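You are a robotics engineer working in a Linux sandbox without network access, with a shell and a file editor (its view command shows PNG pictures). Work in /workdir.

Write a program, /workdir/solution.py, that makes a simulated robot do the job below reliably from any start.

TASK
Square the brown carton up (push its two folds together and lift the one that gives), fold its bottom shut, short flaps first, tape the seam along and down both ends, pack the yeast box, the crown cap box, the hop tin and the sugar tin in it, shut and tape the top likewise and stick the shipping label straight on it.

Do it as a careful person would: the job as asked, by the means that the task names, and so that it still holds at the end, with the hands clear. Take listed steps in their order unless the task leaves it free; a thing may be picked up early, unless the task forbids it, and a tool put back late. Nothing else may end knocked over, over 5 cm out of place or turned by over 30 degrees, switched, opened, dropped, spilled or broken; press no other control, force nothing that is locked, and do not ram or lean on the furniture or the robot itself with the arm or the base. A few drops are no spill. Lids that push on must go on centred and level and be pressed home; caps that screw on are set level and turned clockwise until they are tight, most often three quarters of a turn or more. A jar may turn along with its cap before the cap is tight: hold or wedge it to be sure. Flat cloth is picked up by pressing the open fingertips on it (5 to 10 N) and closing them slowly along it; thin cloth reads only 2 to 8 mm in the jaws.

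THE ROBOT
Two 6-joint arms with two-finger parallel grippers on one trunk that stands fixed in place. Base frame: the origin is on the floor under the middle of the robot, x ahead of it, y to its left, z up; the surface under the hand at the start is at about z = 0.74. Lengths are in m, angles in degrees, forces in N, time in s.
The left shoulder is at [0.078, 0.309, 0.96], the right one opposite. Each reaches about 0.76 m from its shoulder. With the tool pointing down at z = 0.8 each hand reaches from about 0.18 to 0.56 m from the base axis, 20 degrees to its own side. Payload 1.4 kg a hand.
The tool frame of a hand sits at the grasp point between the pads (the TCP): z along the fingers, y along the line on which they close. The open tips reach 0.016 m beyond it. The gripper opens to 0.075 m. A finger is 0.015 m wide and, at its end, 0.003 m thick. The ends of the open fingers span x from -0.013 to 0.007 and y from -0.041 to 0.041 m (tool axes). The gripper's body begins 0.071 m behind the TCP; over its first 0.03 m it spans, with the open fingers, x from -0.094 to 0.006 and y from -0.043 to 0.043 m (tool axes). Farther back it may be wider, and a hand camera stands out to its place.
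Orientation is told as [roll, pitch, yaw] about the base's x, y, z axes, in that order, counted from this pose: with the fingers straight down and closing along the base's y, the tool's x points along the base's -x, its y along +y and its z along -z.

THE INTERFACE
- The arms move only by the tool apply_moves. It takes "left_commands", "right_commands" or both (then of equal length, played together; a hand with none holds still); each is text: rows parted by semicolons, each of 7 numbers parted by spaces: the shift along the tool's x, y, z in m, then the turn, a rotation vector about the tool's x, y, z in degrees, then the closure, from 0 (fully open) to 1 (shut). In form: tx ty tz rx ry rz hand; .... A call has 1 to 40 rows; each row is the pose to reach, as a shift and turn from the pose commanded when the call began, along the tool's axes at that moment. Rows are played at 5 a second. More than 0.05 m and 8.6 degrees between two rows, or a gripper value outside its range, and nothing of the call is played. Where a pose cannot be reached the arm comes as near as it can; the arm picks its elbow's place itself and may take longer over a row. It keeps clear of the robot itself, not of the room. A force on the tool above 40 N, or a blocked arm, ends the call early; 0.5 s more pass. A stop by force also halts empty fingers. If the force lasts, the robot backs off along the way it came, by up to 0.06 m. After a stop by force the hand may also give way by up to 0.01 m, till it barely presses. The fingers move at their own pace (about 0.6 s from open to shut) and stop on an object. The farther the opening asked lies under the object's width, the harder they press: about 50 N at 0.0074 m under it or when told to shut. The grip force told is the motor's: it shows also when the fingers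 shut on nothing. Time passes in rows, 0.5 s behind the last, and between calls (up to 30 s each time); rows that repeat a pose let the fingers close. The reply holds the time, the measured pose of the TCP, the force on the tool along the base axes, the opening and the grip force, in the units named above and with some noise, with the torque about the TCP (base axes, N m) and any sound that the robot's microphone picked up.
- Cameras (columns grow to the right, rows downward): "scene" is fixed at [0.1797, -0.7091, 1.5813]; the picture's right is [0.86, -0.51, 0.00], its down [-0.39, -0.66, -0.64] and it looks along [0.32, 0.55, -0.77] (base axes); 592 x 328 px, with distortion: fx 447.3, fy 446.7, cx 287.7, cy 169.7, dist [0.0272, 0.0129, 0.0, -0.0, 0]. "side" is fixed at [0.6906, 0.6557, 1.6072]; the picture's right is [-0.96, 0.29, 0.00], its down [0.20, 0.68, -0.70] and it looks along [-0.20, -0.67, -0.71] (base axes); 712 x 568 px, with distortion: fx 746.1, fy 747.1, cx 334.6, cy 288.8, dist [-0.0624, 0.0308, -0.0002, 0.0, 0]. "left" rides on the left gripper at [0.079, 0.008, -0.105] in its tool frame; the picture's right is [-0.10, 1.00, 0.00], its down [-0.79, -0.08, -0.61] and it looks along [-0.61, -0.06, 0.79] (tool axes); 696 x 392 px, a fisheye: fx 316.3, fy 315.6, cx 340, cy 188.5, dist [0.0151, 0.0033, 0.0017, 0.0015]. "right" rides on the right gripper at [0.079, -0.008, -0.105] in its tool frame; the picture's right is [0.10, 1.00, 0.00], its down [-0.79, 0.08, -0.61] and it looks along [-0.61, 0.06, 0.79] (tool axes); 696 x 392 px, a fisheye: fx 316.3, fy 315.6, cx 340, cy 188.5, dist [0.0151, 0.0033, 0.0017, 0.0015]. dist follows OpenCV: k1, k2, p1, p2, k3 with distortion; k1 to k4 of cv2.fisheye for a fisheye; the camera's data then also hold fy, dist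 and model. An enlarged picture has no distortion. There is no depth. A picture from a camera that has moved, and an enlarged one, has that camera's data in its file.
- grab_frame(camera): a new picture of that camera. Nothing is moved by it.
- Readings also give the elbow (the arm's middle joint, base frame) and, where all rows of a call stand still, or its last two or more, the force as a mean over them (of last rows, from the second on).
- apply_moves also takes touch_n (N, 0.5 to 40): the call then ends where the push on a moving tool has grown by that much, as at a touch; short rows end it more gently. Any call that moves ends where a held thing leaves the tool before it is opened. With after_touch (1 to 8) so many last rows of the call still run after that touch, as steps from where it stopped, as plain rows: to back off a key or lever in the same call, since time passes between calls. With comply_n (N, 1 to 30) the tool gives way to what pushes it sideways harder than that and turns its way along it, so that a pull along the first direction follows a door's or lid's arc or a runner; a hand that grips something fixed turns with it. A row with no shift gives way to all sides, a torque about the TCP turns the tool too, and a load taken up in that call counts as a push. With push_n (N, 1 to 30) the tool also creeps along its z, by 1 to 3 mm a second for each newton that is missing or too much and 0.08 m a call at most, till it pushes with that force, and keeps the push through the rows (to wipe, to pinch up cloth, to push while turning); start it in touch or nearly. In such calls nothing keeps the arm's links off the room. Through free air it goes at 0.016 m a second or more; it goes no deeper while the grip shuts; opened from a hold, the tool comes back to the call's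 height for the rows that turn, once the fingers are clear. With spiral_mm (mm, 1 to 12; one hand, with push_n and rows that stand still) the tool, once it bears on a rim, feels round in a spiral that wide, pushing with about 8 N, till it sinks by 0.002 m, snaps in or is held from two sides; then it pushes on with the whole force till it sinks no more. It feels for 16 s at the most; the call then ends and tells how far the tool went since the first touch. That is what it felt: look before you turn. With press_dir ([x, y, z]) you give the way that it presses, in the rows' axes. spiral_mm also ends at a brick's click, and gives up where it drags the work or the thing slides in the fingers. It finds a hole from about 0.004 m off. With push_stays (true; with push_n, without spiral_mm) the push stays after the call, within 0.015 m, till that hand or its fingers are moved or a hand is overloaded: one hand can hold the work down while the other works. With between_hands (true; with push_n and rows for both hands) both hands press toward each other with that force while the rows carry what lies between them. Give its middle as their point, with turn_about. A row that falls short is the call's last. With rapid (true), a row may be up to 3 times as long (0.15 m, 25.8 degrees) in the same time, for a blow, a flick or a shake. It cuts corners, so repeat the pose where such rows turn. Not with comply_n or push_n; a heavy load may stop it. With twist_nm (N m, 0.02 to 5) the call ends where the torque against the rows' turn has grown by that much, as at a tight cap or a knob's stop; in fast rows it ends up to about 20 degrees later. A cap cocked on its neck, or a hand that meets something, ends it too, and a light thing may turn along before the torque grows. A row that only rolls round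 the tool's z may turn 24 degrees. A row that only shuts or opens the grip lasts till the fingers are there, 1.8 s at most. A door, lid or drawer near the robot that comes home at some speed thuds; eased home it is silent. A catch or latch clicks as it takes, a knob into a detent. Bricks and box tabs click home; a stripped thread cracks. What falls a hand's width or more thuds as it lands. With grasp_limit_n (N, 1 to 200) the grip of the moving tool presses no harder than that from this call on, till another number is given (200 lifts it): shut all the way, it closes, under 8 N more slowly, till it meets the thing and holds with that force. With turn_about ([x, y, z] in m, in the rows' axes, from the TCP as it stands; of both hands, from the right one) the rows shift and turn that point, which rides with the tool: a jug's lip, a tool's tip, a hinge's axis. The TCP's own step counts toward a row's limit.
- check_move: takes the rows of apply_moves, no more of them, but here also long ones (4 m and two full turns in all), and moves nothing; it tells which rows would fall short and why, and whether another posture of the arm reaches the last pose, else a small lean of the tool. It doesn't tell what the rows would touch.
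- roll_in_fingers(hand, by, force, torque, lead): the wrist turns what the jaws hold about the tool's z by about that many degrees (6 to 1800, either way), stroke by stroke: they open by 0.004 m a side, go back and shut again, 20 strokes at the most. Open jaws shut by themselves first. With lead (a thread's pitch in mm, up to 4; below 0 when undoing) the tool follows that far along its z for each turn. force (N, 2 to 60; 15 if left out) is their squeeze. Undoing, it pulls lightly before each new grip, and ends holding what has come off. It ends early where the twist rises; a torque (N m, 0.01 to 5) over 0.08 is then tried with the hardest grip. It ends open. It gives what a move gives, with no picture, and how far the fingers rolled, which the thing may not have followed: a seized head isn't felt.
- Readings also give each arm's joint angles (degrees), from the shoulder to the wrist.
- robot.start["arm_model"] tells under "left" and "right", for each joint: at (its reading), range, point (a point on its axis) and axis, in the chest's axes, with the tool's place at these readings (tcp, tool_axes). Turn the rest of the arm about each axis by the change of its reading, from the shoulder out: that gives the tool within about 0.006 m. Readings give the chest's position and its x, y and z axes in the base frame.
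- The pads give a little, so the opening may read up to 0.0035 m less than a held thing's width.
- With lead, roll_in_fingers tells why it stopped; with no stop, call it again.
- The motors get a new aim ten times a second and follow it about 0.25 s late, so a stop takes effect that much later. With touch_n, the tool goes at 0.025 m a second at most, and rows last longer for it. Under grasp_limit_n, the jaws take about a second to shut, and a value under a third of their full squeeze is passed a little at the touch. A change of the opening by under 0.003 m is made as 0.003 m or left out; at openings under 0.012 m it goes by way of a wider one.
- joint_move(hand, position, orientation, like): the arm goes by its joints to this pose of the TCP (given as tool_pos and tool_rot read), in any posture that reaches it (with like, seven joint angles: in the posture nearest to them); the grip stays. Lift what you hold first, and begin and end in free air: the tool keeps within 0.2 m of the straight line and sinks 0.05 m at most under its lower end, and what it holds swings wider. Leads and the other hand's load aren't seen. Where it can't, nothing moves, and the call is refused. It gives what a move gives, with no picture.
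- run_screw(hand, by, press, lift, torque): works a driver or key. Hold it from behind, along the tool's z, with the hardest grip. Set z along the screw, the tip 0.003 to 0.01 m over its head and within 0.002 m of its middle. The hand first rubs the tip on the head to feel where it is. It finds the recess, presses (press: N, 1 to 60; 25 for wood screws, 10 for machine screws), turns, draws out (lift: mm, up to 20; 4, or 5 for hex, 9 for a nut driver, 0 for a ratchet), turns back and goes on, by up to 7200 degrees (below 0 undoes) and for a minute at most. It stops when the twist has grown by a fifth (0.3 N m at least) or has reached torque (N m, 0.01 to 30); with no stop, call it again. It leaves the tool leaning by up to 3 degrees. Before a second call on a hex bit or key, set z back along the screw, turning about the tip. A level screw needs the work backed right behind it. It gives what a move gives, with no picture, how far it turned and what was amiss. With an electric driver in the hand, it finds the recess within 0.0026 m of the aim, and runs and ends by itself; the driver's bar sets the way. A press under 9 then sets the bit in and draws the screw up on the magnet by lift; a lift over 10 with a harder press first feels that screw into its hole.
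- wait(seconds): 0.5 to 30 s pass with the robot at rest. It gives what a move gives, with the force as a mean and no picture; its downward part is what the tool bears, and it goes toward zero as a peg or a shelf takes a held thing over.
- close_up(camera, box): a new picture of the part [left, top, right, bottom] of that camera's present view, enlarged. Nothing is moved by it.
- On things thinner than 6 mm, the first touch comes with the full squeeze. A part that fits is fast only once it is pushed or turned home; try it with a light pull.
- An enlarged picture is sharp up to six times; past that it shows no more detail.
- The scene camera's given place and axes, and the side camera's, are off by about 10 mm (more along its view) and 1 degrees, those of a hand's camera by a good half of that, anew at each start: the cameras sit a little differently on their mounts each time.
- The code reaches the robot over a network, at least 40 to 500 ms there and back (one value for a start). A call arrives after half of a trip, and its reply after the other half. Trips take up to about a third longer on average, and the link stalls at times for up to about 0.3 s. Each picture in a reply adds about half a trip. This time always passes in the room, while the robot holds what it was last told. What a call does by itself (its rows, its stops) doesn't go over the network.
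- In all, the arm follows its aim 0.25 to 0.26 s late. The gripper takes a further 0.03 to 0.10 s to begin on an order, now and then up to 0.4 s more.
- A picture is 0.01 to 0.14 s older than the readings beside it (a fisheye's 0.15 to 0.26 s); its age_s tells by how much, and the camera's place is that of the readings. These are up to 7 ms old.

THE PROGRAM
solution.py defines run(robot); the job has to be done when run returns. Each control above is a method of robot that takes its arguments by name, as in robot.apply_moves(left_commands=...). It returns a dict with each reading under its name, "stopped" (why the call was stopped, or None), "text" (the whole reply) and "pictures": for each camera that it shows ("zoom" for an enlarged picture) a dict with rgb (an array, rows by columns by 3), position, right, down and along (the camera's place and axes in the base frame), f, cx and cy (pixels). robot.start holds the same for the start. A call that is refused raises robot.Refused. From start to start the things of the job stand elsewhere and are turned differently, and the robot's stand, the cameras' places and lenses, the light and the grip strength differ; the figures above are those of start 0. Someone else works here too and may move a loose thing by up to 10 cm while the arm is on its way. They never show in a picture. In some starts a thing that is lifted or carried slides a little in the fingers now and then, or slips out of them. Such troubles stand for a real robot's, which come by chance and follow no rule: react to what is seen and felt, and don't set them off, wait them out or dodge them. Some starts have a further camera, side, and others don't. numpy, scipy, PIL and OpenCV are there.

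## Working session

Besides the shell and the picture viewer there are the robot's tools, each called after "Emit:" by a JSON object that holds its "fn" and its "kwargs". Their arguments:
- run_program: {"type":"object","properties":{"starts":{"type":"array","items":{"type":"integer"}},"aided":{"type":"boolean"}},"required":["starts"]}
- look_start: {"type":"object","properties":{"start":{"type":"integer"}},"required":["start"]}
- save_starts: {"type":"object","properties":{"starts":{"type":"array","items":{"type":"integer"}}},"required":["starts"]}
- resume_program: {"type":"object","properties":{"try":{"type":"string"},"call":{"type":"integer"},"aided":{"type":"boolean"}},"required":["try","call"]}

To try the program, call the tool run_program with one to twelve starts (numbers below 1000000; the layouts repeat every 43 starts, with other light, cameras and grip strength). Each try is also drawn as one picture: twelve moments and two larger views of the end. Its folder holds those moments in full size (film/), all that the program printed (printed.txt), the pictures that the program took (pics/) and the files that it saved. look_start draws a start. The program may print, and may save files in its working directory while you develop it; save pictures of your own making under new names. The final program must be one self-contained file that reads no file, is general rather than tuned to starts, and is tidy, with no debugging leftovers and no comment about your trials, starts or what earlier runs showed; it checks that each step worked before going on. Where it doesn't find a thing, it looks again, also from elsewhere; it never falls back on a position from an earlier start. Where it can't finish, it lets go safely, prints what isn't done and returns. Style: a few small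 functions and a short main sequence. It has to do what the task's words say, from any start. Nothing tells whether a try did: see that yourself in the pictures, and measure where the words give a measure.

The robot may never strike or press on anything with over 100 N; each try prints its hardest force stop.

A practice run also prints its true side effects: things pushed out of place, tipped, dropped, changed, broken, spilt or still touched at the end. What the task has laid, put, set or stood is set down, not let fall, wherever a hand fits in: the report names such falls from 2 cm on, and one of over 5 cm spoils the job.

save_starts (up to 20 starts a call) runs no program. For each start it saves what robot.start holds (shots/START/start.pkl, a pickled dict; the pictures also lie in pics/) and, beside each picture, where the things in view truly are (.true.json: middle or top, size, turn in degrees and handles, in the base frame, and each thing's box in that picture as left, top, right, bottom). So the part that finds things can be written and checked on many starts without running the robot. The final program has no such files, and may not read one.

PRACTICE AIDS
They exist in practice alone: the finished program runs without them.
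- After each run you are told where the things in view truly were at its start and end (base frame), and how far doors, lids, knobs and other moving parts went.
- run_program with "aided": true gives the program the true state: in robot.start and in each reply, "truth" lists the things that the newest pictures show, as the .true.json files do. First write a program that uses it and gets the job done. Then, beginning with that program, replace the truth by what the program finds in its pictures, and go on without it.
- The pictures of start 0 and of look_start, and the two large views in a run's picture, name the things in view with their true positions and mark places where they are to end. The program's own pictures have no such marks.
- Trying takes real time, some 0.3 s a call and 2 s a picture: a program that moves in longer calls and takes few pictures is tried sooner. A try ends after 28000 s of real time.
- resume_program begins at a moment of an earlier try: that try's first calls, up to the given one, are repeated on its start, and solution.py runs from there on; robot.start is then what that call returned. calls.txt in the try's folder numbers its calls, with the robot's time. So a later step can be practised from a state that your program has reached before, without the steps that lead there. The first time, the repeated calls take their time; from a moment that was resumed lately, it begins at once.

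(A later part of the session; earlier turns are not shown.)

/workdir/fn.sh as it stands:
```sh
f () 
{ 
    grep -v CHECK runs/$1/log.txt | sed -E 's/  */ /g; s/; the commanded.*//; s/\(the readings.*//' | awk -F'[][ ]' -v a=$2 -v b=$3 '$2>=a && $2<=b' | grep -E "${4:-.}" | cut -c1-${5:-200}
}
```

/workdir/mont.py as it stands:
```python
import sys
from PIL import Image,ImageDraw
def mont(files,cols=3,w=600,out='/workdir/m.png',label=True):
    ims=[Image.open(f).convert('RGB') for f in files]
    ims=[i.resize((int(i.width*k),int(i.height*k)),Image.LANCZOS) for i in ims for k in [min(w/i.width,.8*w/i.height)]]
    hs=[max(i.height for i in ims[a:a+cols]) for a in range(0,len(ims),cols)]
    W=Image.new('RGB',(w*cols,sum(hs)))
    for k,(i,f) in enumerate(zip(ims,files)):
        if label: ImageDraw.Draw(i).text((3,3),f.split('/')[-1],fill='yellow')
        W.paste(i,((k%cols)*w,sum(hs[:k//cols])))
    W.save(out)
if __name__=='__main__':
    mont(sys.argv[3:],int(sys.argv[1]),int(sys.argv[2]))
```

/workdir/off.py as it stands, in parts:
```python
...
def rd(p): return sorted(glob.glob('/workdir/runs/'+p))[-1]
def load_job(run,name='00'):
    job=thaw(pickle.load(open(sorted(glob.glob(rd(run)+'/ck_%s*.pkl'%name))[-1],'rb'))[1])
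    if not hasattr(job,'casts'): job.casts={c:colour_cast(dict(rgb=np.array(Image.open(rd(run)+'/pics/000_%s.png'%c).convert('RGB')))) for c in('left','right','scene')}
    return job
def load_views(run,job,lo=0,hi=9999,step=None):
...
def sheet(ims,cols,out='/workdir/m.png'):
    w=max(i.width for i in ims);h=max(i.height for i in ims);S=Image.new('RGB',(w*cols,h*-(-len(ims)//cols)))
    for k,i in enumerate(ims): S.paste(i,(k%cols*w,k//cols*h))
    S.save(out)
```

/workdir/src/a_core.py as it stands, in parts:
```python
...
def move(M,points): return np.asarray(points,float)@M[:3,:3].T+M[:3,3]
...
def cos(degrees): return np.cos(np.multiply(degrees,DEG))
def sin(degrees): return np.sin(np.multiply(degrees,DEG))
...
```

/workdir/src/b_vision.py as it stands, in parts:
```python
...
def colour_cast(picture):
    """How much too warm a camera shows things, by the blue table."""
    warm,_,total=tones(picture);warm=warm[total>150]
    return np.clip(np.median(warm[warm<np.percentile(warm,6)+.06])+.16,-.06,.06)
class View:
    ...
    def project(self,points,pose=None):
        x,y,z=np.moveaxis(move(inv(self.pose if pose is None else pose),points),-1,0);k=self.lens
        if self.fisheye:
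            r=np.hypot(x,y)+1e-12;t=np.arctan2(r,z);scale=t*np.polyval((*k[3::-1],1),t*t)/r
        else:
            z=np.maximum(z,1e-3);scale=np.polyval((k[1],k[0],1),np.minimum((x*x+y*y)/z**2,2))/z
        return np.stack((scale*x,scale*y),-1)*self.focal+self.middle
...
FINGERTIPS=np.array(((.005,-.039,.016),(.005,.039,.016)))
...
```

```bash
cd /workdir && sed -n '/STEP 1 /,/STEP 2 /p' runs/074_start111/log.txt | grep -v "snap" | cut -c1-150 | grep -v "play.* R (" | head -75; echo; sed -n '/STEP 1 /,/STEP 2 /p' runs/074_start91/log.txt | grep -v "snap\|play" | cut -c1-150 | head -24; echo;  sed -n '/STEP 1 /,/STEP 2 /p' runs/074_start114/log.txt | grep -v "snap\|play" | cut -c1-150 | head -40; . ./fn.sh; f 074*114 528 541 . 170; ls runs/074_start88/v0[0-2]*png | head -20; python3 mont.py 3 460 runs/074_start88/v002_left.png runs/074_start88/v003_right.png runs/074_start88/v011_left.png runs/074_start88/v012_right.png runs/074_start88/v023_left.png runs/074_start88/v024_right.png
```

```text
[27 32s] STEP 1 clear_bench
[28 34s] grip hop tin (60, 0, 0)
[29 38s]   play 20  L (261 192 846) e(0 1 2) 0deg F(0 0 1) g75.0 q(17 4 132 48 90 75)
[30 38s]   find hop tin [0.81] 0.81 (263 193) (0) moved (0 0) ERR (1 1) -39 
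[31 40s]   play 5  L (262 190 776) e(0 -1 1) 0deg F(0 0 1) g75.0 q(17 16 139 29 90 76)
[32 44s]   play 6 {'grasp_limit_n': 20} L (261 190 775) e(-1 0 0) 0deg F(-1 0 0) g52.8 q(17 17 139 29 90 76)
[33 46s]   play 7  L (280 357 796) e(1 -1 1) 0deg F(0 0 2) g52.8 q(-20 16 132 35 91 39)
[34 47s]   play 3  L (278 357 775) e(-1 0 0) 0deg F(-1 0 1) g52.8 q(-20 20 134 30 91 39)
[35 49s]   play 5 {'grasp_limit_n': 200} L (281 358 842) e(2 0 -3) 0deg F(0 0 0) g74.8 q(-20 10 127 47 91 39)
[36 49s]   find hop tin [0.68] 0.68 (279 359) (0) moved (-1 -1) ERR (1 1) -40 
[36 49s] grip crown cap box (0, 0, 0)
[37 53s]   play 14  L (394 170 846) e(-1 1 1) 0deg F(-6 3 1) g74.8 q(21 38 86 61 90 -2)
[38 53s]   find crown cap box [0.87] 0.87 (398 168) (-22) moved (1 0) ERR (1 0) -1 
[39 55s]   play 5  L (396 170 777) e(0 0 2) 0deg F(-1 0 0) g74.8 q(21 44 91 49 90 -2)
[40 58s]   play 6 {'grasp_limit_n': 20} L (395 170 775) e(0 1 0) 0deg F(-1 1 0) g51.2 q(21 45 91 48 90 -2)
[41 60s]   play 7  L (341 215 824) e(0 0 0) 0deg F(-2 2 0) g39.3 q(16 27 108 49 90 2) stopped in row 4 (left hand): the held thing left the tool; the 
[41 60s] TROUBLE stopped in row 4 (left hand): the held thing left the tool; the commanded pose is now the measured one
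[61 79s]   find carton [0.98] 0.98 (415 -210) (-7 2 0 0 0 0) moved (-1 -1) ERR (-1 -1) -0 
[61 79s]   find tape gun [0.83] 0.83 (538 -582) (5) moved (-2 -2)  
[61 79s]   find label [0.84] 0.84 (603 -429) (-25) moved (-1 -1) ERR (-2 1) -0 
[61 79s]   find yeast box [0.73] 0.73 (407 312) (54) moved (-1 1) ERR (0 2) -0 
[61 79s]   find crown cap box [0.94] 0.94 (397 170) (-22) moved (-1 2) ERR (0 1) -0 
[61 79s]   find hop tin [0.66] 0.81 (568 85) (0) moved (289 -274) ERR (291 -273) -40 
[61 79s]   find sugar tin [0.92] 0.92 (568 84) (0) moved (0 0) ERR (-1 -1) 62 
[61 79s] grip crown cap box (0, 0, 0)
[62 85s]   play 12  L (395 172 851) e(1 1 6) 1deg F(0 1 1) g74.7 q(20 37 85 61 90 -4)
[63 85s]   find crown cap box [0.87] 0.87 (398 169) (-22) moved (1 -1) ERR (1 0) -0 
[64 87s]   play 5  L (395 169 779) e(0 0 4) 1deg F(-1 0 2) g74.7 q(21 44 91 49 89 -3)
[65 90s]   play 6 {'grasp_limit_n': 20} L (394 171 777) e(-1 1 2) 0deg F(-1 1 0) g51.2 q(21 44 91 49 90 -3)
[66 93s]   play 8  L (279 360 815) e(2 0 20) 0deg F(1 0 16) g51.2 q(-12 16 128 41 90 -13)
[67 94s]   play 3  L (281 360 795) e(4 1 20) 0deg F(-2 -2 18) g51.2 q(-12 19 129 36 91 -13)
[68 96s]   play 5 {'grasp_limit_n': 200} L (279 362 844) e(2 2 -1) 0deg F(1 -1 -1) g75.0 q(-12 12 124 48 90 -14)
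[69 96s]   find crown cap box [0.21] 0.44 (294 350) (0) moved (14 -10) ERR (11 -8) -1 
[69 96s] grip hop tin (0, -30, 0)
[70 100s]   play 12  L (556 86 844) e(-2 2 3) 0deg F(0 1 0) g75.0 q(25 54 60 43 102 20)
[71 100s]   find hop tin [0.33, 0.38, 0.07, 0.03, 0.02, 0.04, 0.02] 0.00 0 moved 0  
[74 100s]   find hop tin [0.7] 0.71 (566 81) (0) moved (-2 -4) ERR (289 -277) -40 
[75 103s]   play 5  L (556 82 776) e(1 1 4) 0deg F(0 1 2) g75.0 q(25 59 65 32 102 21)
[76 106s]   play 6 {'grasp_limit_n': 20} L (555 83 772) e(0 2 1) 0deg F(2 -1 0) g48.6 q(25 59 66 31 102 21)
[77 110s]   play 16  L (282 257 793) e(2 -3 2) 1deg F(0 -2 2) g48.6 q(20 16 134 45 117 111)
[78 111s]   play 3  L (279 258 773) e(-1 -2 2) 1deg F(0 0 0) g48.6 q(20 20 135 40 118 111)
[79 113s]   play 5 {'grasp_limit_n': 200} L (277 258 840) e(-4 -2 -1) 1deg F(-2 2 0) g74.5 q(21 8 130 58 118 112)
[80 113s]   find hop tin [0.37, 0.24, 0.23, 0.35, 0.27, 0.06, 0.02] 0.00 0 moved 0  
[83 113s]   find hop tin [0.69] 0.71 (278 283) (90) moved (-2 13) ERR (1 -75) 50 
[83 113s] grip sugar tin (0, -30, 0)
[84 119s]   play 16  L (557 85 841) e(-1 2 2) 0deg F(-6 3 0) g74.5 q(25 54 60 42 102 21)
[85 119s]   find sugar tin [0.0] 0.00 0 moved 0  
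[88 119s]   find sugar tin [0.0] 0.00 0 moved 0  
[88 119s] TROUBLE the sugar tin was not found again
[108 139s]   find carton [0.98] 0.98 (415 -210) (-7 2 0 0 0 0) moved (0 0) ERR (-1 -1) -0 
[108 139s]   find tape gun [0.84] 0.84 (538 -582) (5) moved (0 0)  
[108 139s]   find label [0.83] 0.83 (603 -429) (-25) moved (0 0) ERR (-2 1) -0 
[108 139s]   find yeast box [0.76] 0.76 (407 312) (54) moved (0 0) ERR (0 1) -0 
[108 139s]   find crown cap box [0.3, 0.0, 0.23, 0.04, 0.0, 0.0, 0.03] 0.00 0 moved 0  
[108 139s]   find hop tin [0.8] 0.80 (276 271) (90) moved (-1 -12) ERR (-1 -87) 50 
[108 139s]   find sugar tin [0.0] 0.85 (278 273) (0) moved (-289 189) ERR (1 1) -27 
[108 139s] cpu 6
[109 143s] CHECKPOINT 01_clear_bench 109
[110 143s] STEP 2 square_up

[27 35s] STEP 1 clear_bench
[28 36s] grip yeast box (0, -30, 0)
[30 41s]   find yeast box [0.82] 0.82 (640 354) (34) moved (-5 -2) ERR (-5 -1) 0 
[36 52s]   find yeast box [0.71] 0.71 (349 413) (1) moved (-1 3) ERR (-6 1) 1 
[36 52s] grip sugar tin (0, -45, 0)
[38 56s]   find sugar tin [0.68] 0.68 (640 208) (0) moved (-7 0) ERR (-5 0) -87 
[44 69s]   find sugar tin [0.77] 0.77 (334 337) (90) moved (-1 2) ERR (-3 -3) -87 
[44 69s] grip hop tin (15, -45, -20)
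[46 74s]   find hop tin [0.35, 0.18, 0.0, 0.0, 0.04, 0.02, 0.0] 0.00 0 moved 0  
[49 74s]   find hop tin [0.7] 0.70 (683 57) (0) moved (-4 -1) ERR (-1 -1) 66 
[55 87s]   find hop tin [0.26, 0.0, 0.12, 0.0, 0.12, 0.04, 0.04] 0.00 0 moved 0  
[58 87s]   find hop tin [0.31, 0.34, 0.3, 0.16, 0.08, 0.15, 0.02] 0.00 0 moved 0  
[58 87s] TROUBLE the hop tin was not found again
[78 108s]   find carton [0.98] 0.98 (489 -110) (0 2 0 0 0 0) moved (-1 -1) ERR (-1 -1) 0 
[78 108s]   find tape gun [0.85] 0.85 (655 -532) (5) moved (1 -1)  
[78 108s]   find label [0.9] 0.90 (675 -378) (0) moved (0 0) ERR (1 2) 0 
[78 108s]   find yeast box [0.33, 0.25, 0.18, 0.16, 0.16, 0.21, 0.1] 0.00 0 moved 0  
[78 108s]   find crown cap box [0.91] 0.91 (472 300) (75) moved (-12 8) ERR (-2 0) -1 
[78 108s]   find hop tin [0.74] 0.74 (455 419) (60) moved (0 9) ERR (-1 0) 54 
[78 108s]   find sugar tin [0.63, 0.57, 0.0] 0.00 0 moved 0  
[78 108s] grip hop tin (0, 0, 0)
[80 115s]   find hop tin [0.75] 0.75 (455 418) (60) moved (0 0) ERR (-1 -1) 54 
[83 125s] grip hop tin (0, 0, 0)
[85 127s]   find hop tin [0.0] 0.67 (556 420) (60) moved (101 2) ERR (-1 0) 53 

[27 34s] STEP 1 clear_bench
[28 36s] grip crown cap box (0, 0, 0)
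[30 40s]   find crown cap box [0.87] 0.87 (442 313) (45) moved (0 -1) ERR (-1 1) 0 
[36 51s]   find crown cap box [0.87] 0.87 (391 360) (0) moved (1 0) ERR (-1 2) 0 
[36 51s] grip hop tin (0, 0, 0)
[38 55s]   find hop tin [0.73] 0.73 (467 122) (0) moved (-1 0) ERR (-2 0) 89 
[44 66s]   find hop tin [0.72] 0.72 (496 358) (0) moved (1 -2) ERR (-2 0) 89 
[44 66s] grip sugar tin (0, -15, 0)
[46 68s]   find sugar tin [0.77] 0.77 (582 268) (0) moved (-1 -1) ERR (-1 1) -26 
[52 80s]   find sugar tin [0.84] 0.84 (373 270) (0) moved (-2 0) ERR (-2 1) -26 
[52 80s] grip yeast box None
[52 80s] rake 0.033941125496954286 (13 33 29) [ 0.654 -0.269 -0.707]
[54 85s]   find yeast box [0.61] 0.61 (733 22) (82) moved (-1 0) ERR (0 1) -1 
[58 91s]   find yeast box [0.14] 0.77 (723 37) (83) moved (58 -58) ERR (1 1) 0 
[58 91s] grip yeast box None
[58 91s] rake 0.033941125496954286 (5 32 29) [ 0.657 -0.261 -0.707]
[60 98s]   find yeast box [0.67] 0.67 (720 39) (83) moved (-3 2) ERR (-2 3) 0 
[64 105s]   find yeast box [0.12] 0.81 (714 37) (83) moved (88 -38) ERR (-3 -2) 1 
[64 105s] grip yeast box None
[64 105s] rake 0.033941125496954286 (5 32 29) [ 0.656 -0.263 -0.707]
[66 107s]   find yeast box [0.67] 0.67 (715 39) (83) moved (0 2) ERR (-2 0) 1 
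[70 114s]   find yeast box [0.14] 0.81 (707 44) (82) moved (84 -33) ERR (-1 -1) 0 
[70 114s] grip yeast box None
[70 114s] rake 0.033941125496954286 (11 31 29) [ 0.657 -0.261 -0.707]
[72 120s]   find yeast box [0.62] 0.62 (708 45) (81) moved (2 2) ERR (0 1) -1 
[76 127s]   find yeast box [0.0] 0.79 (708 45) (81) moved (92 -37) ERR (0 1) 0 
[76 127s] grip yeast box None
[76 127s] rake 0.033941125496954286 (10 31 29) [ 0.658 -0.259 -0.707]
[78 130s]   find yeast box [0.63] 0.63 (708 48) (81) moved (1 3) ERR (0 4) -0 
[82 136s]   find yeast box [0.0] 0.35 (696 60) (64) moved (80 -25) ERR (-8 9) -18 
[82 136s] grip yeast box None
[82 136s] rake 0.033941125496954286 (0 32 29) [ 0.661 -0.25  -0.707]
[84 139s]   find yeast box [0.38] 0.69 (705 53) (82) moved (9 -7) ERR (1 2) 0 
[84 139s] TROUBLE the yeast box could not be gripped
[104 160s]   find carton [0.99] 0.99 (490 -172) (-11 2 0 0 0 0) moved (0 -1) ERR (0 -1) -1 
[104 160s]   find tape gun [0.83] 0.83 (704 -583) (5) moved (0 -1)  
[104 160s]   find label [0.95] 0.95 (681 -379) (-22) moved (0 -1) ERR (2 1) 0 
[104 160s]   find yeast box [0.65] 0.66 (704 51) (82) moved (-1 -2) ERR (0 0) -0 
[104 160s]   find crown cap box [0.93] 0.93 (391 360) (0) moved (0 0) ERR (-1 2) 0 
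[104 160s]   find hop tin [0.87] 0.87 (498 359) (0) moved (1 1) ERR (0 1) 89 
[528 919s] snap s528_fold_long_flaps_end bbf90 btf53 bw92 fbf90 ftf52 lbf90 ltf96 lw88 rtf95
[528 919s] STEP 12 tape_seam
[531 919s] find carton [0.9] 0.90 (427 22) (165 88 55 95 55 96) moved (0 0) ERR (0 1) -0 bbf90 btf53 bw92 fbf90 ftf52 lbf90 ltf96 lw88 rtf95
[532 923s] play 10 L (346 44 917) e(1 0 4) 0deg F(0 0 0) g70.9 q(48 6 115 27 108 28)
[533 928s] play 18 L (332 57 854) e(43 -36 51) 14deg F(-3 2 25) g41.8 q(48 11 124 18 107 29)
[535 928s] find carton [0.73] 0.73 (424 22) (163 87 88 95 89 95) moved (-4 0) ERR (-3 2) -2 bbf90 btf90 bw92 fbf90 ftf90 lbf90 ltf96 lw88 rbf90 rtf95
[536 935s] play 29 R (418 -483 869) e(2 0 4) 1deg F(0 1 1) g60.1 q(-38 33 93 59 76 96)
[537 935s] find tape gun [0.32, 0.32, 0.17, 0.31, 0.25, 0.19, 0.12] 0.00 0 moved 0 
[540 935s] find tape gun [0.3, 0.3, 0.19, 0.26, 0.18, 0.19, 0.15] 0.00 0 moved 0 
[540 935s] TROUBLE the tape gun was not found again
[541 935s] snap s541_tape_seam_trouble bbf90 btf90 bw92 fbf90 ftf90 lbf90 ltf96 lw88 rtf95
runs/074_start88/v002_left.png
runs/074_start88/v003_right.png
runs/074_start88/v005_left.png
runs/074_start88/v006_right.png
runs/074_start88/v008_left.png
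runs/074_start88/v009_right.png
runs/074_start88/v011_left.png
runs/074_start88/v012_right.png
runs/074_start88/v014_left.png
runs/074_start88/v015_right.png
runs/074_start88/v017_left.png
runs/074_start88/v018_right.png
runs/074_start88/v020_left.png
runs/074_start88/v021_right.png
runs/074_start88/v023_left.png
runs/074_start88/v024_right.png
runs/074_start88/v025_scene.png
```

View /workdir/m.png

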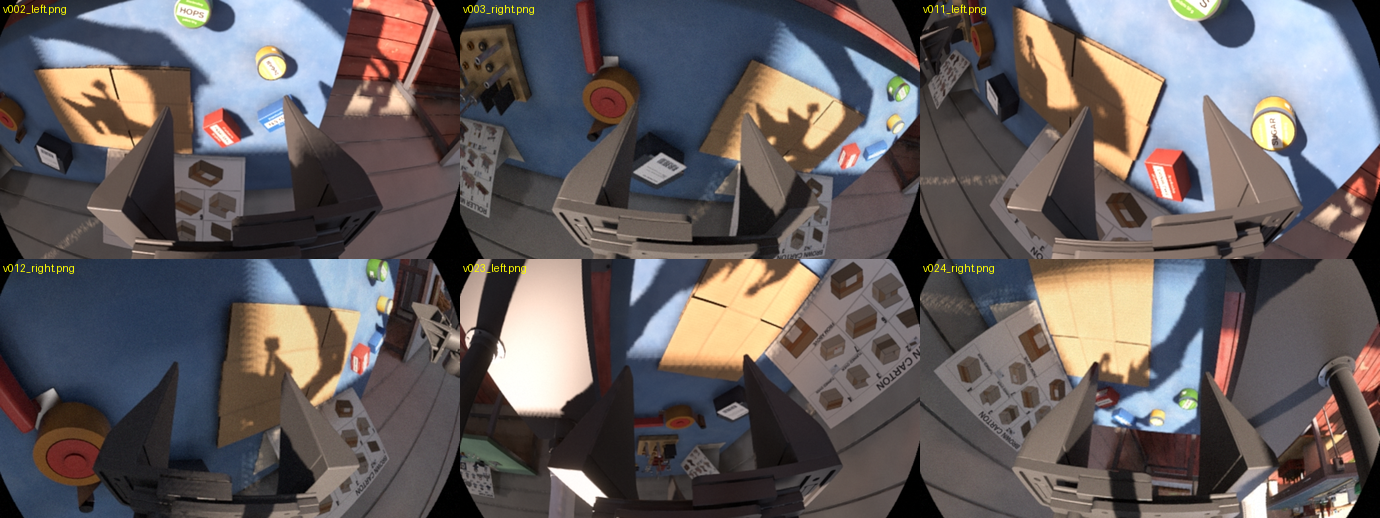

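```bash
cd /workdir && cat > /tmp/a.py <<'E'
from off import *
runs=[r.split('/')[-1] for r in sorted(glob.glob('/workdir/runs/07[234]*')) if 'start88' not in r and 'start60' not in r]
print('run  hop(w,g) p10 p50 p90 | sugar(w,g)')
for run in runs:
    job=load_job(run,'00');V=[v for v in load_views(run,job,0,25) if v.arm is job.left][:6];out=[]
    for good in job.goods[2:]:
        S=[]
        for v in V:
            P=move(good.frame,[(r*cos(a),r*sin(a),2*good.half[2]) for a in range(0,360,15) for r in(.014,.018)]);px=np.int32(v.project(P)+.5)
            ok=(px[:,0]>0)&(px[:,0]<695)&(px[:,1]>0)&(px[:,1]<391);px=px[ok];S+=[np.array([t[px[:,1],px[:,0]] for t in v.tones]).T]
        S=np.vstack(S);S=S[(S[:,1]>.02)&(S[:,0]>-.05)&(np.hypot(S[:,0],S[:,1])>.1)]
        out.append('w %s g %s g-w/2 %s'%tuple(np.percentile(x,(10,50,90)).round(2) if len(x) else '-' for x in(S[:,0],S[:,1],S[:,1]-S[:,0]/2)))
    print(run[4:],*out,sep=' | ')
E
python3 - < /tmp/a.py | sed 's/  */ /g'; python3 mont.py 3 460 runs/074_start91/v055_left.png runs/074_start91/v046_left.png runs/074_start114/v537_right.png
```

```text
run hop(w,g) p10 p50 p90 | sugar(w,g)
start44 | w [0.06 0.07 0.09] g [0.09 0.14 0.19] g-w/2 [0.07 0.1 0.15] | w [0.15 0.28 0.34] g [0.04 0.06 0.07] g-w/2 [-0.1 -0.08 -0.04]
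start45 | w [0.04 0.06 0.08] g [0.11 0.15 0.19] g-w/2 [0.09 0.12 0.15] | w [0.17 0.3 0.38] g [0.04 0.06 0.08] g-w/2 [-0.11 -0.09 -0.05]
start47 | w [0.06 0.08 0.1 ] g [0.08 0.11 0.14] g-w/2 [0.04 0.07 0.11] | w [0.22 0.31 0.39] g [0.04 0.06 0.08] g-w/2 [-0.12 -0.1 -0.07]
start48 | w [0.05 0.07 0.09] g [0.08 0.09 0.13] g-w/2 [0.05 0.06 0.09] | w [0.2 0.26 0.31] g [0.02 0.03 0.04] g-w/2 [-0.12 -0.1 -0.08]
start51 | w [0.08 0.09 0.1 ] g [0.07 0.12 0.15] g-w/2 [0.03 0.07 0.1 ] | w [0.24 0.33 0.39] g [0.03 0.05 0.08] g-w/2 [-0.13 -0.11 -0.08]
start52 | w [0.06 0.07 0.08] g [0.09 0.12 0.16] g-w/2 [0.06 0.08 0.12] | w [0.19 0.28 0.35] g [0.04 0.07 0.08] g-w/2 [-0.1 -0.08 -0.05]
start53 | w [0.06 0.07 0.09] g [0.09 0.12 0.17] g-w/2 [0.06 0.09 0.13] | w [0.15 0.25 0.34] g [0.02 0.04 0.06] g-w/2 [-0.11 -0.09 -0.05]
start54 | w [0.06 0.07 0.08] g [0.1 0.14 0.17] g-w/2 [0.07 0.11 0.13] | w [0.15 0.23 0.29] g [0.03 0.04 0.06] g-w/2 [-0.1 -0.07 -0.03]
start57 | w [0.05 0.06 0.08] g [0.11 0.15 0.19] g-w/2 [0.08 0.12 0.15] | w [0.2 0.31 0.4 ] g [0.03 0.06 0.09] g-w/2 [-0.11 -0.09 -0.07]
start58 | w [0.05 0.06 0.08] g [0.1 0.15 0.21] g-w/2 [0.08 0.12 0.17] | w [0.2 0.3 0.35] g [0.04 0.06 0.07] g-w/2 [-0.1 -0.09 -0.06]
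start59 | w [0.06 0.08 0.09] g [0.09 0.11 0.15] g-w/2 [0.05 0.07 0.1 ] | w [0.24 0.31 0.4 ] g [0.04 0.06 0.08] g-w/2 [-0.12 -0.1 -0.08]
start73 | w [0.07 0.08 0.1 ] g [0.08 0.12 0.18] g-w/2 [0.04 0.08 0.14] | w [0.25 0.31 0.37] g [0.03 0.05 0.06] g-w/2 [-0.13 -0.11 -0.09]
start61 | w [0.06 0.08 0.09] g [0.08 0.13 0.18] g-w/2 [0.05 0.1 0.13] | w [0.23 0.27 0.33] g [0.02 0.03 0.05] g-w/2 [-0.12 -0.1 -0.09]
start62 | w [0.05 0.07 0.08] g [0.09 0.11 0.15] g-w/2 [0.06 0.08 0.11] | w [0.22 0.28 0.34] g [0.03 0.04 0.05] g-w/2 [-0.12 -0.1 -0.08]
start64 | w [0.07 0.08 0.13] g [0.07 0.12 0.14] g-w/2 [0. 0.08 0.1 ] | w [0.14 0.23 0.32] g [0.02 0.04 0.06] g-w/2 [-0.11 -0.07 -0.03]
start65 | w [0.06 0.08 0.09] g [0.08 0.11 0.19] g-w/2 [0.05 0.08 0.15] | w [0.24 0.32 0.38] g [0.03 0.05 0.06] g-w/2 [-0.13 -0.12 -0.09]
start66 | w [0.05 0.07 0.09] g [0.11 0.14 0.21] g-w/2 [0.07 0.11 0.16] | w [0.2 0.3 0.37] g [0.03 0.05 0.06] g-w/2 [-0.12 -0.1 -0.07]
start69 | w [0.06 0.07 0.1 ] g [0.08 0.11 0.19] g-w/2 [0.05 0.07 0.14] | w [0.23 0.29 0.35] g [0.02 0.04 0.05] g-w/2 [-0.13 -0.11 -0.09]
start72 | w [0.06 0.08 0.1 ] g [0.09 0.13 0.19] g-w/2 [0.05 0.09 0.14] | w [0.25 0.3 0.34] g [0.02 0.03 0.04] g-w/2 [-0.14 -0.12 -0.1 ]
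start76 | w [0.06 0.07 0.09] g [0.11 0.14 0.17] g-w/2 [0.08 0.1 0.13] | w [0.2 0.3 0.36] g [0.03 0.05 0.07] g-w/2 [-0.12 -0.1 -0.07]
start77 | w [0.06 0.08 0.09] g [0.09 0.12 0.15] g-w/2 [0.06 0.08 0.1 ] | w [0.23 0.31 0.37] g [0.03 0.05 0.07] g-w/2 [-0.12 -0.1 -0.08]
start80 | w [0.08 0.1 0.11] g [0.07 0.1 0.14] g-w/2 [0.02 0.05 0.1 ] | w [0.25 0.32 0.38] g [0.04 0.05 0.06] g-w/2 [-0.13 -0.11 -0.09]
start81 | w [0.06 0.08 0.1 ] g [0.09 0.13 0.17] g-w/2 [0.06 0.09 0.13] | w [0.21 0.3 0.38] g [0.03 0.05 0.07] g-w/2 [-0.12 -0.1 -0.07]
start103 | w [0.06 0.08 0.09] g [0.09 0.13 0.2 ] g-w/2 [0.06 0.1 0.16] | w [0.22 0.3 0.37] g [0.03 0.05 0.06] g-w/2 [-0.12 -0.1 -0.08]
start111 | w [0.05 0.07 0.08] g [0.1 0.13 0.16] g-w/2 [0.07 0.1 0.12] | w [0.16 0.24 0.33] g [0.02 0.04 0.06] g-w/2 [-0.11 -0.08 -0.05]
start114 | w [0.06 0.07 0.08] g [0.09 0.11 0.15] g-w/2 [0.06 0.08 0.11] | w [0.15 0.28 0.34] g [0.03 0.05 0.07] g-w/2 [-0.1 -0.09 -0.05]
start118 | w [0.07 0.09 0.1 ] g [0.1 0.13 0.17] g-w/2 [0.06 0.08 0.12] | w [0.23 0.31 0.36] g [0.02 0.03 0.05] g-w/2 [-0.13 -0.12 -0.09]
start128 | w [0.06 0.07 0.09] g [0.09 0.12 0.15] g-w/2 [0.06 0.08 0.11] | w [0.18 0.29 0.35] g [0.02 0.05 0.06] g-w/2 [-0.12 -0.1 -0.06]
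start82 | w [0.05 0.07 0.1 ] g [0.09 0.12 0.17] g-w/2 [0.05 0.09 0.12] | w [0.2 0.29 0.33] g [0.02 0.04 0.05] g-w/2 [-0.12 -0.1 -0.08]
start83 | w [0.07 0.08 0.1 ] g [0.1 0.15 0.19] g-w/2 [0.07 0.1 0.14] | w [0.19 0.27 0.36] g [0.02 0.04 0.07] g-w/2 [-0.12 -0.09 -0.07]
start84 | w [0.06 0.08 0.09] g [0.09 0.11 0.14] g-w/2 [0.06 0.08 0.1 ] | w [0.22 0.29 0.36] g [0.03 0.05 0.07] g-w/2 [-0.11 -0.09 -0.07]
start89 | w [0.07 0.09 0.1 ] g [0.1 0.15 0.2 ] g-w/2 [0.06 0.11 0.15] | w [0.22 0.3 0.37] g [0.03 0.04 0.06] g-w/2 [-0.13 -0.11 -0.08]
start91 | w [0.05 0.06 0.07] g [0.09 0.09 0.12] g-w/2 [0.06 0.06 0.09] | w [0.19 0.26 0.31] g [0.02 0.03 0.04] g-w/2 [-0.12 -0.1 -0.07]
start95 | w [0.05 0.07 0.09] g [0.1 0.13 0.18] g-w/2 [0.07 0.09 0.14] | w [0.22 0.29 0.37] g [0.05 0.06 0.08] g-w/2 [-0.1 -0.08 -0.06]
```

View /workdir/m.png

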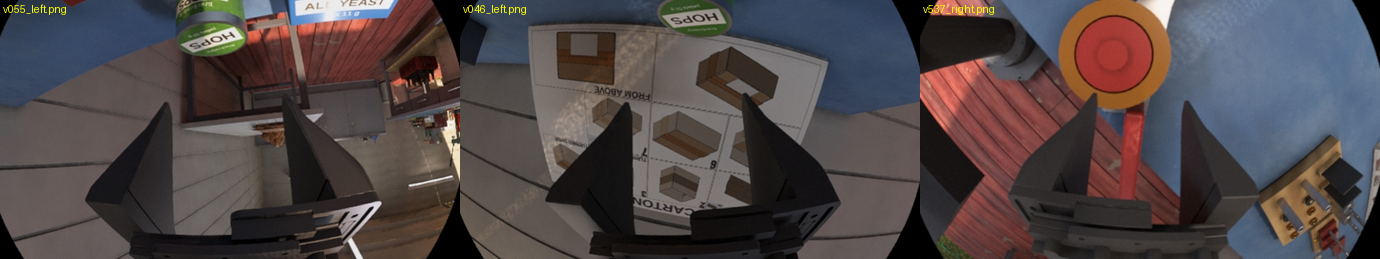

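```bash
cd /workdir && cat > /tmp/a.py <<'E'
from off import *
def tips2(views,rank,lim):
    colour=np.sort([np.hypot(w,g)*(l>.1)+(l>lim) for w,g,l in(view.tones for view in views)],0)[-rank];found=[]
    for u,v in np.int32(views[0].project(FINGERTIPS,views[0].arm.mount)):
        window=colour[v-50:v+80,u-60:u+60];parts=ndimage.label(ndimage.binary_opening(window<.08+np.percentile(window,5)/2))[0]
        if not parts[-1].any(): return np.zeros((2,2))
        y,x=np.nonzero(parts==np.bincount(parts[-1])[1:].argmax()+1);top=y<y.min()+4
        found.append((x[top].mean()+u-60,y[top].mean()+v-51.7))
    return np.array(found)
runs=[r.split('/')[-1] for r in sorted(glob.glob('/workdir/runs/07[234]*')) if 'start60' not in r]
ims=[];D={}
for run in runs:
    if '88' in run:
        job=load_job('074*82','00');job.casts={c:colour_cast(dict(rgb=np.array(Image.open(rd(run)+'/pics/000_%s.png'%c).convert('RGB')))) for c in('left','right','scene')};print(job.casts)
    else: job=load_job(run,'00')
    V=load_views(run,job,0,24)
    for arm in job.arms:
        own=[v for v in V if v.arm is arm];ref=tips2(own,1,.55)
        T={k:tips2(own,*k) for k in((2,.55),(3,.55),(4,.55),(2,9),(3,9),(1,9))}
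        if '88' in run:
            print(arm.name,ref.ravel(),*['%s %s'%(k,t.ravel().round(1)) for k,t in T.items()],sep='\n ')
            for v in own[::4]:
                im=Image.fromarray(v.picture['rgb']);d=ImageDraw.Draw(im)
                for x,y in T[3,.55]: d.ellipse((x-1,y-1,x+1,y+1),fill='red')
                ims.append(im.crop((210,115,480,200)).resize((675,212),Image.BICUBIC))
        else:
            for k,t in T.items(): D.setdefault(k,[]).append(t-ref)
for k,d in D.items(): d=np.array(d).reshape(-1,2);print(k,'median',np.median(d,0).round(2),'p95',np.percentile(abs(d),95,axis=0).round(1),'max',abs(d).max(0).round(1))
sheet(ims,2)
E
python3 - < /tmp/a.py
```

```text
{'left': np.float32(0.0020095408), 'right': np.float32(-0.0061861575), 'scene': np.float32(-0.016577542)}
left
 [251.529 163.3   441.231 154.3  ]
 (2, 0.55) [252.5 161.3 438.8 151.2]
 (3, 0.55) [252.  161.4 435.4 145.2]
 (4, 0.55) [252.2 161.3 433.6 144. ]
 (2, 9) [252.5 161.3 433.  146.1]
 (3, 9) [251.6 161.3 480.  107.3]
 (1, 9) [251.5 163.3 434.  148.3]
right
 [0. 0. 0. 0.]
 (2, 0.55) [0. 0. 0. 0.]
 (3, 0.55) [266.6 162.2 428.  193.1]
 (4, 0.55) [266.7 155.2 434.1 191.5]
 (2, 9) [265.3 163.4 435.5 175.3]
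 (3, 9) [264.4 161.4 434.2 173.3]
 (1, 9) [256.5 169.1 434.7 185. ]
(2, 0.55) median [ 0.01 -0.11] p95 [0.8 2. ] max [3.3 5.9]
(3, 0.55) median [ 0.   -0.32] p95 [1.2 3.1] max [3.7 6.8]
(4, 0.55) median [ 0.   -0.89] p95 [2.  5.1] max [47.3 51.9]
(2, 9) median [ 0.01 -0.11] p95 [0.8 2. ] max [3.3 5.9]
(3, 9) median [ 0.01 -0.32] p95 [1.5 3.3] max [49.9 25.9]
(1, 9) median [0. 0.] p95 [0. 0.] max [0.2 0. ]
```

View /workdir/m.png

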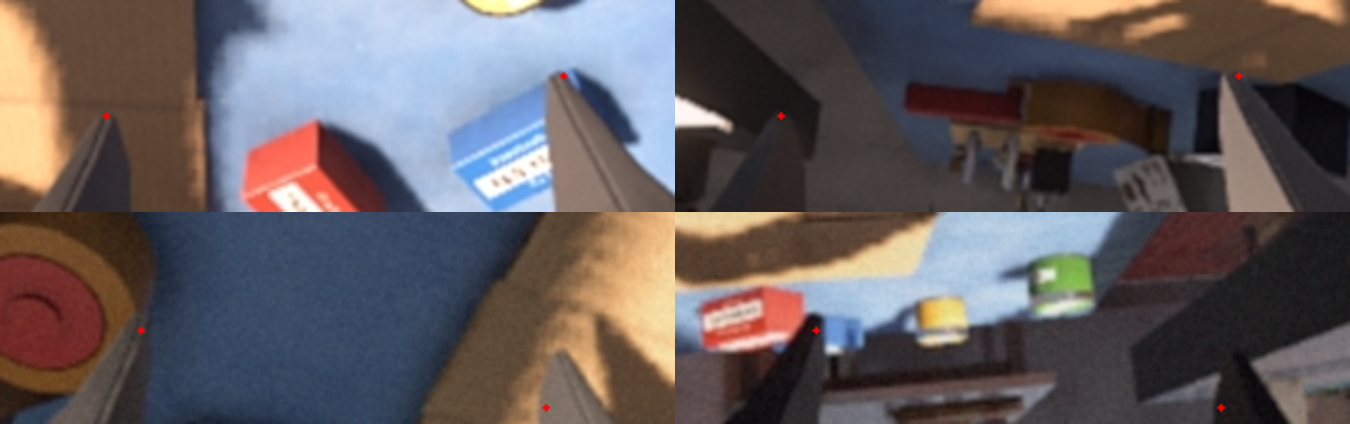

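```bash
cd /workdir && cat > /tmp/a.py <<'E'
from off import *
def tips2(views,k,dark=.1):
    colour=np.max([np.hypot(np.minimum(w,k*w),g)*(l>dark) for w,g,l in(view.tones for view in views)],0);found=[]
    for u,v in np.int32(views[0].project(FINGERTIPS,views[0].arm.mount)):
        window=colour[v-50:v+80,u-60:u+60];parts=ndimage.label(ndimage.binary_opening(window<.08+np.percentile(window,5)/2))[0]
        if not parts[-1].any(): return np.zeros((2,2)),colour
        y,x=np.nonzero(parts==np.bincount(parts[-1])[1:].argmax()+1);top=y<y.min()+4
        found.append((x[top].mean()+u-60,y[top].mean()+v-51.7))
    return np.array(found),colour
runs=[r.split('/')[-1] for r in sorted(glob.glob('/workdir/runs/07[234]*')) if 'start60' not in r]
ims=[];D={}
for run in runs:
    if '88' in run:
        job=load_job('074*82','00');job.casts={c:colour_cast(dict(rgb=np.array(Image.open(rd(run)+'/pics/000_%s.png'%c).convert('RGB')))) for c in('left','right','scene')}
    else: job=load_job(run,'00')
    V=load_views(run,job,0,24)
    for arm in job.arms:
        own=[v for v in V if v.arm is arm];ref=tips2(own,1)[0]
        T={k:tips2(own,k) for k in(.6,.5,.4,.3)}
        if '88' in run:
            print(arm.name,ref.ravel(),*['%s %s'%(k,t[0].ravel().round(1)) for k,t in T.items()],sep='\n ')
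            for rgb in own[0].picture['rgb'],np.uint8(np.clip(T[.4][1]*1200,0,255))[...,None].repeat(3,2):
                im=Image.fromarray(rgb);d=ImageDraw.Draw(im)
                for x,y in T[.4][0]: d.ellipse((x-1,y-1,x+1,y+1),fill='red')
                ims.append(im.crop((210,115,480,200)).resize((675,212),Image.BICUBIC))
        else:
            for k,t in T.items(): D.setdefault(k,[]).append(t[0]-ref)
for k,d in D.items(): d=np.array(d).reshape(-1,2);print(k,'mean',np.mean(d,0).round(2),'p95',np.percentile(abs(d),95,axis=0).round(1),'max',abs(d).max(0).round(1))
sheet(ims,2)
E
python3 - < /tmp/a.py
```

```text
left
 [251.529 163.3   434.    148.3  ]
 0.6 [250.3 162.1 434.4 147.1]
 0.5 [251.6 161.  434.4 146.2]
 0.4 [251.8 161.1 431.2 142.1]
 0.3 [251.8 161.1 431.2 142.1]
right
 [256.455 169.118 434.667 185.033]
 0.6 [266.2 164.4 430.4 170.1]
 0.5 [265.8 163.3 435.6 168.2]
 0.4 [265.6 163.4 443.2 148.3]
 0.3 [264.8 162.4 443.9 149.2]
0.6 mean [ 0.16 -0.81] p95 [1.  3.2] max [ 8. 17.]
0.5 mean [ 0.72 -1.96] p95 [2. 6.] max [27.9 51.1]
0.4 mean [ 0.8  -1.97] p95 [3.1 6.2] max [29.3 51.1]
0.3 mean [ 0.89 -2.11] p95 [4.6 8.4] max [28.3 51.1]
```

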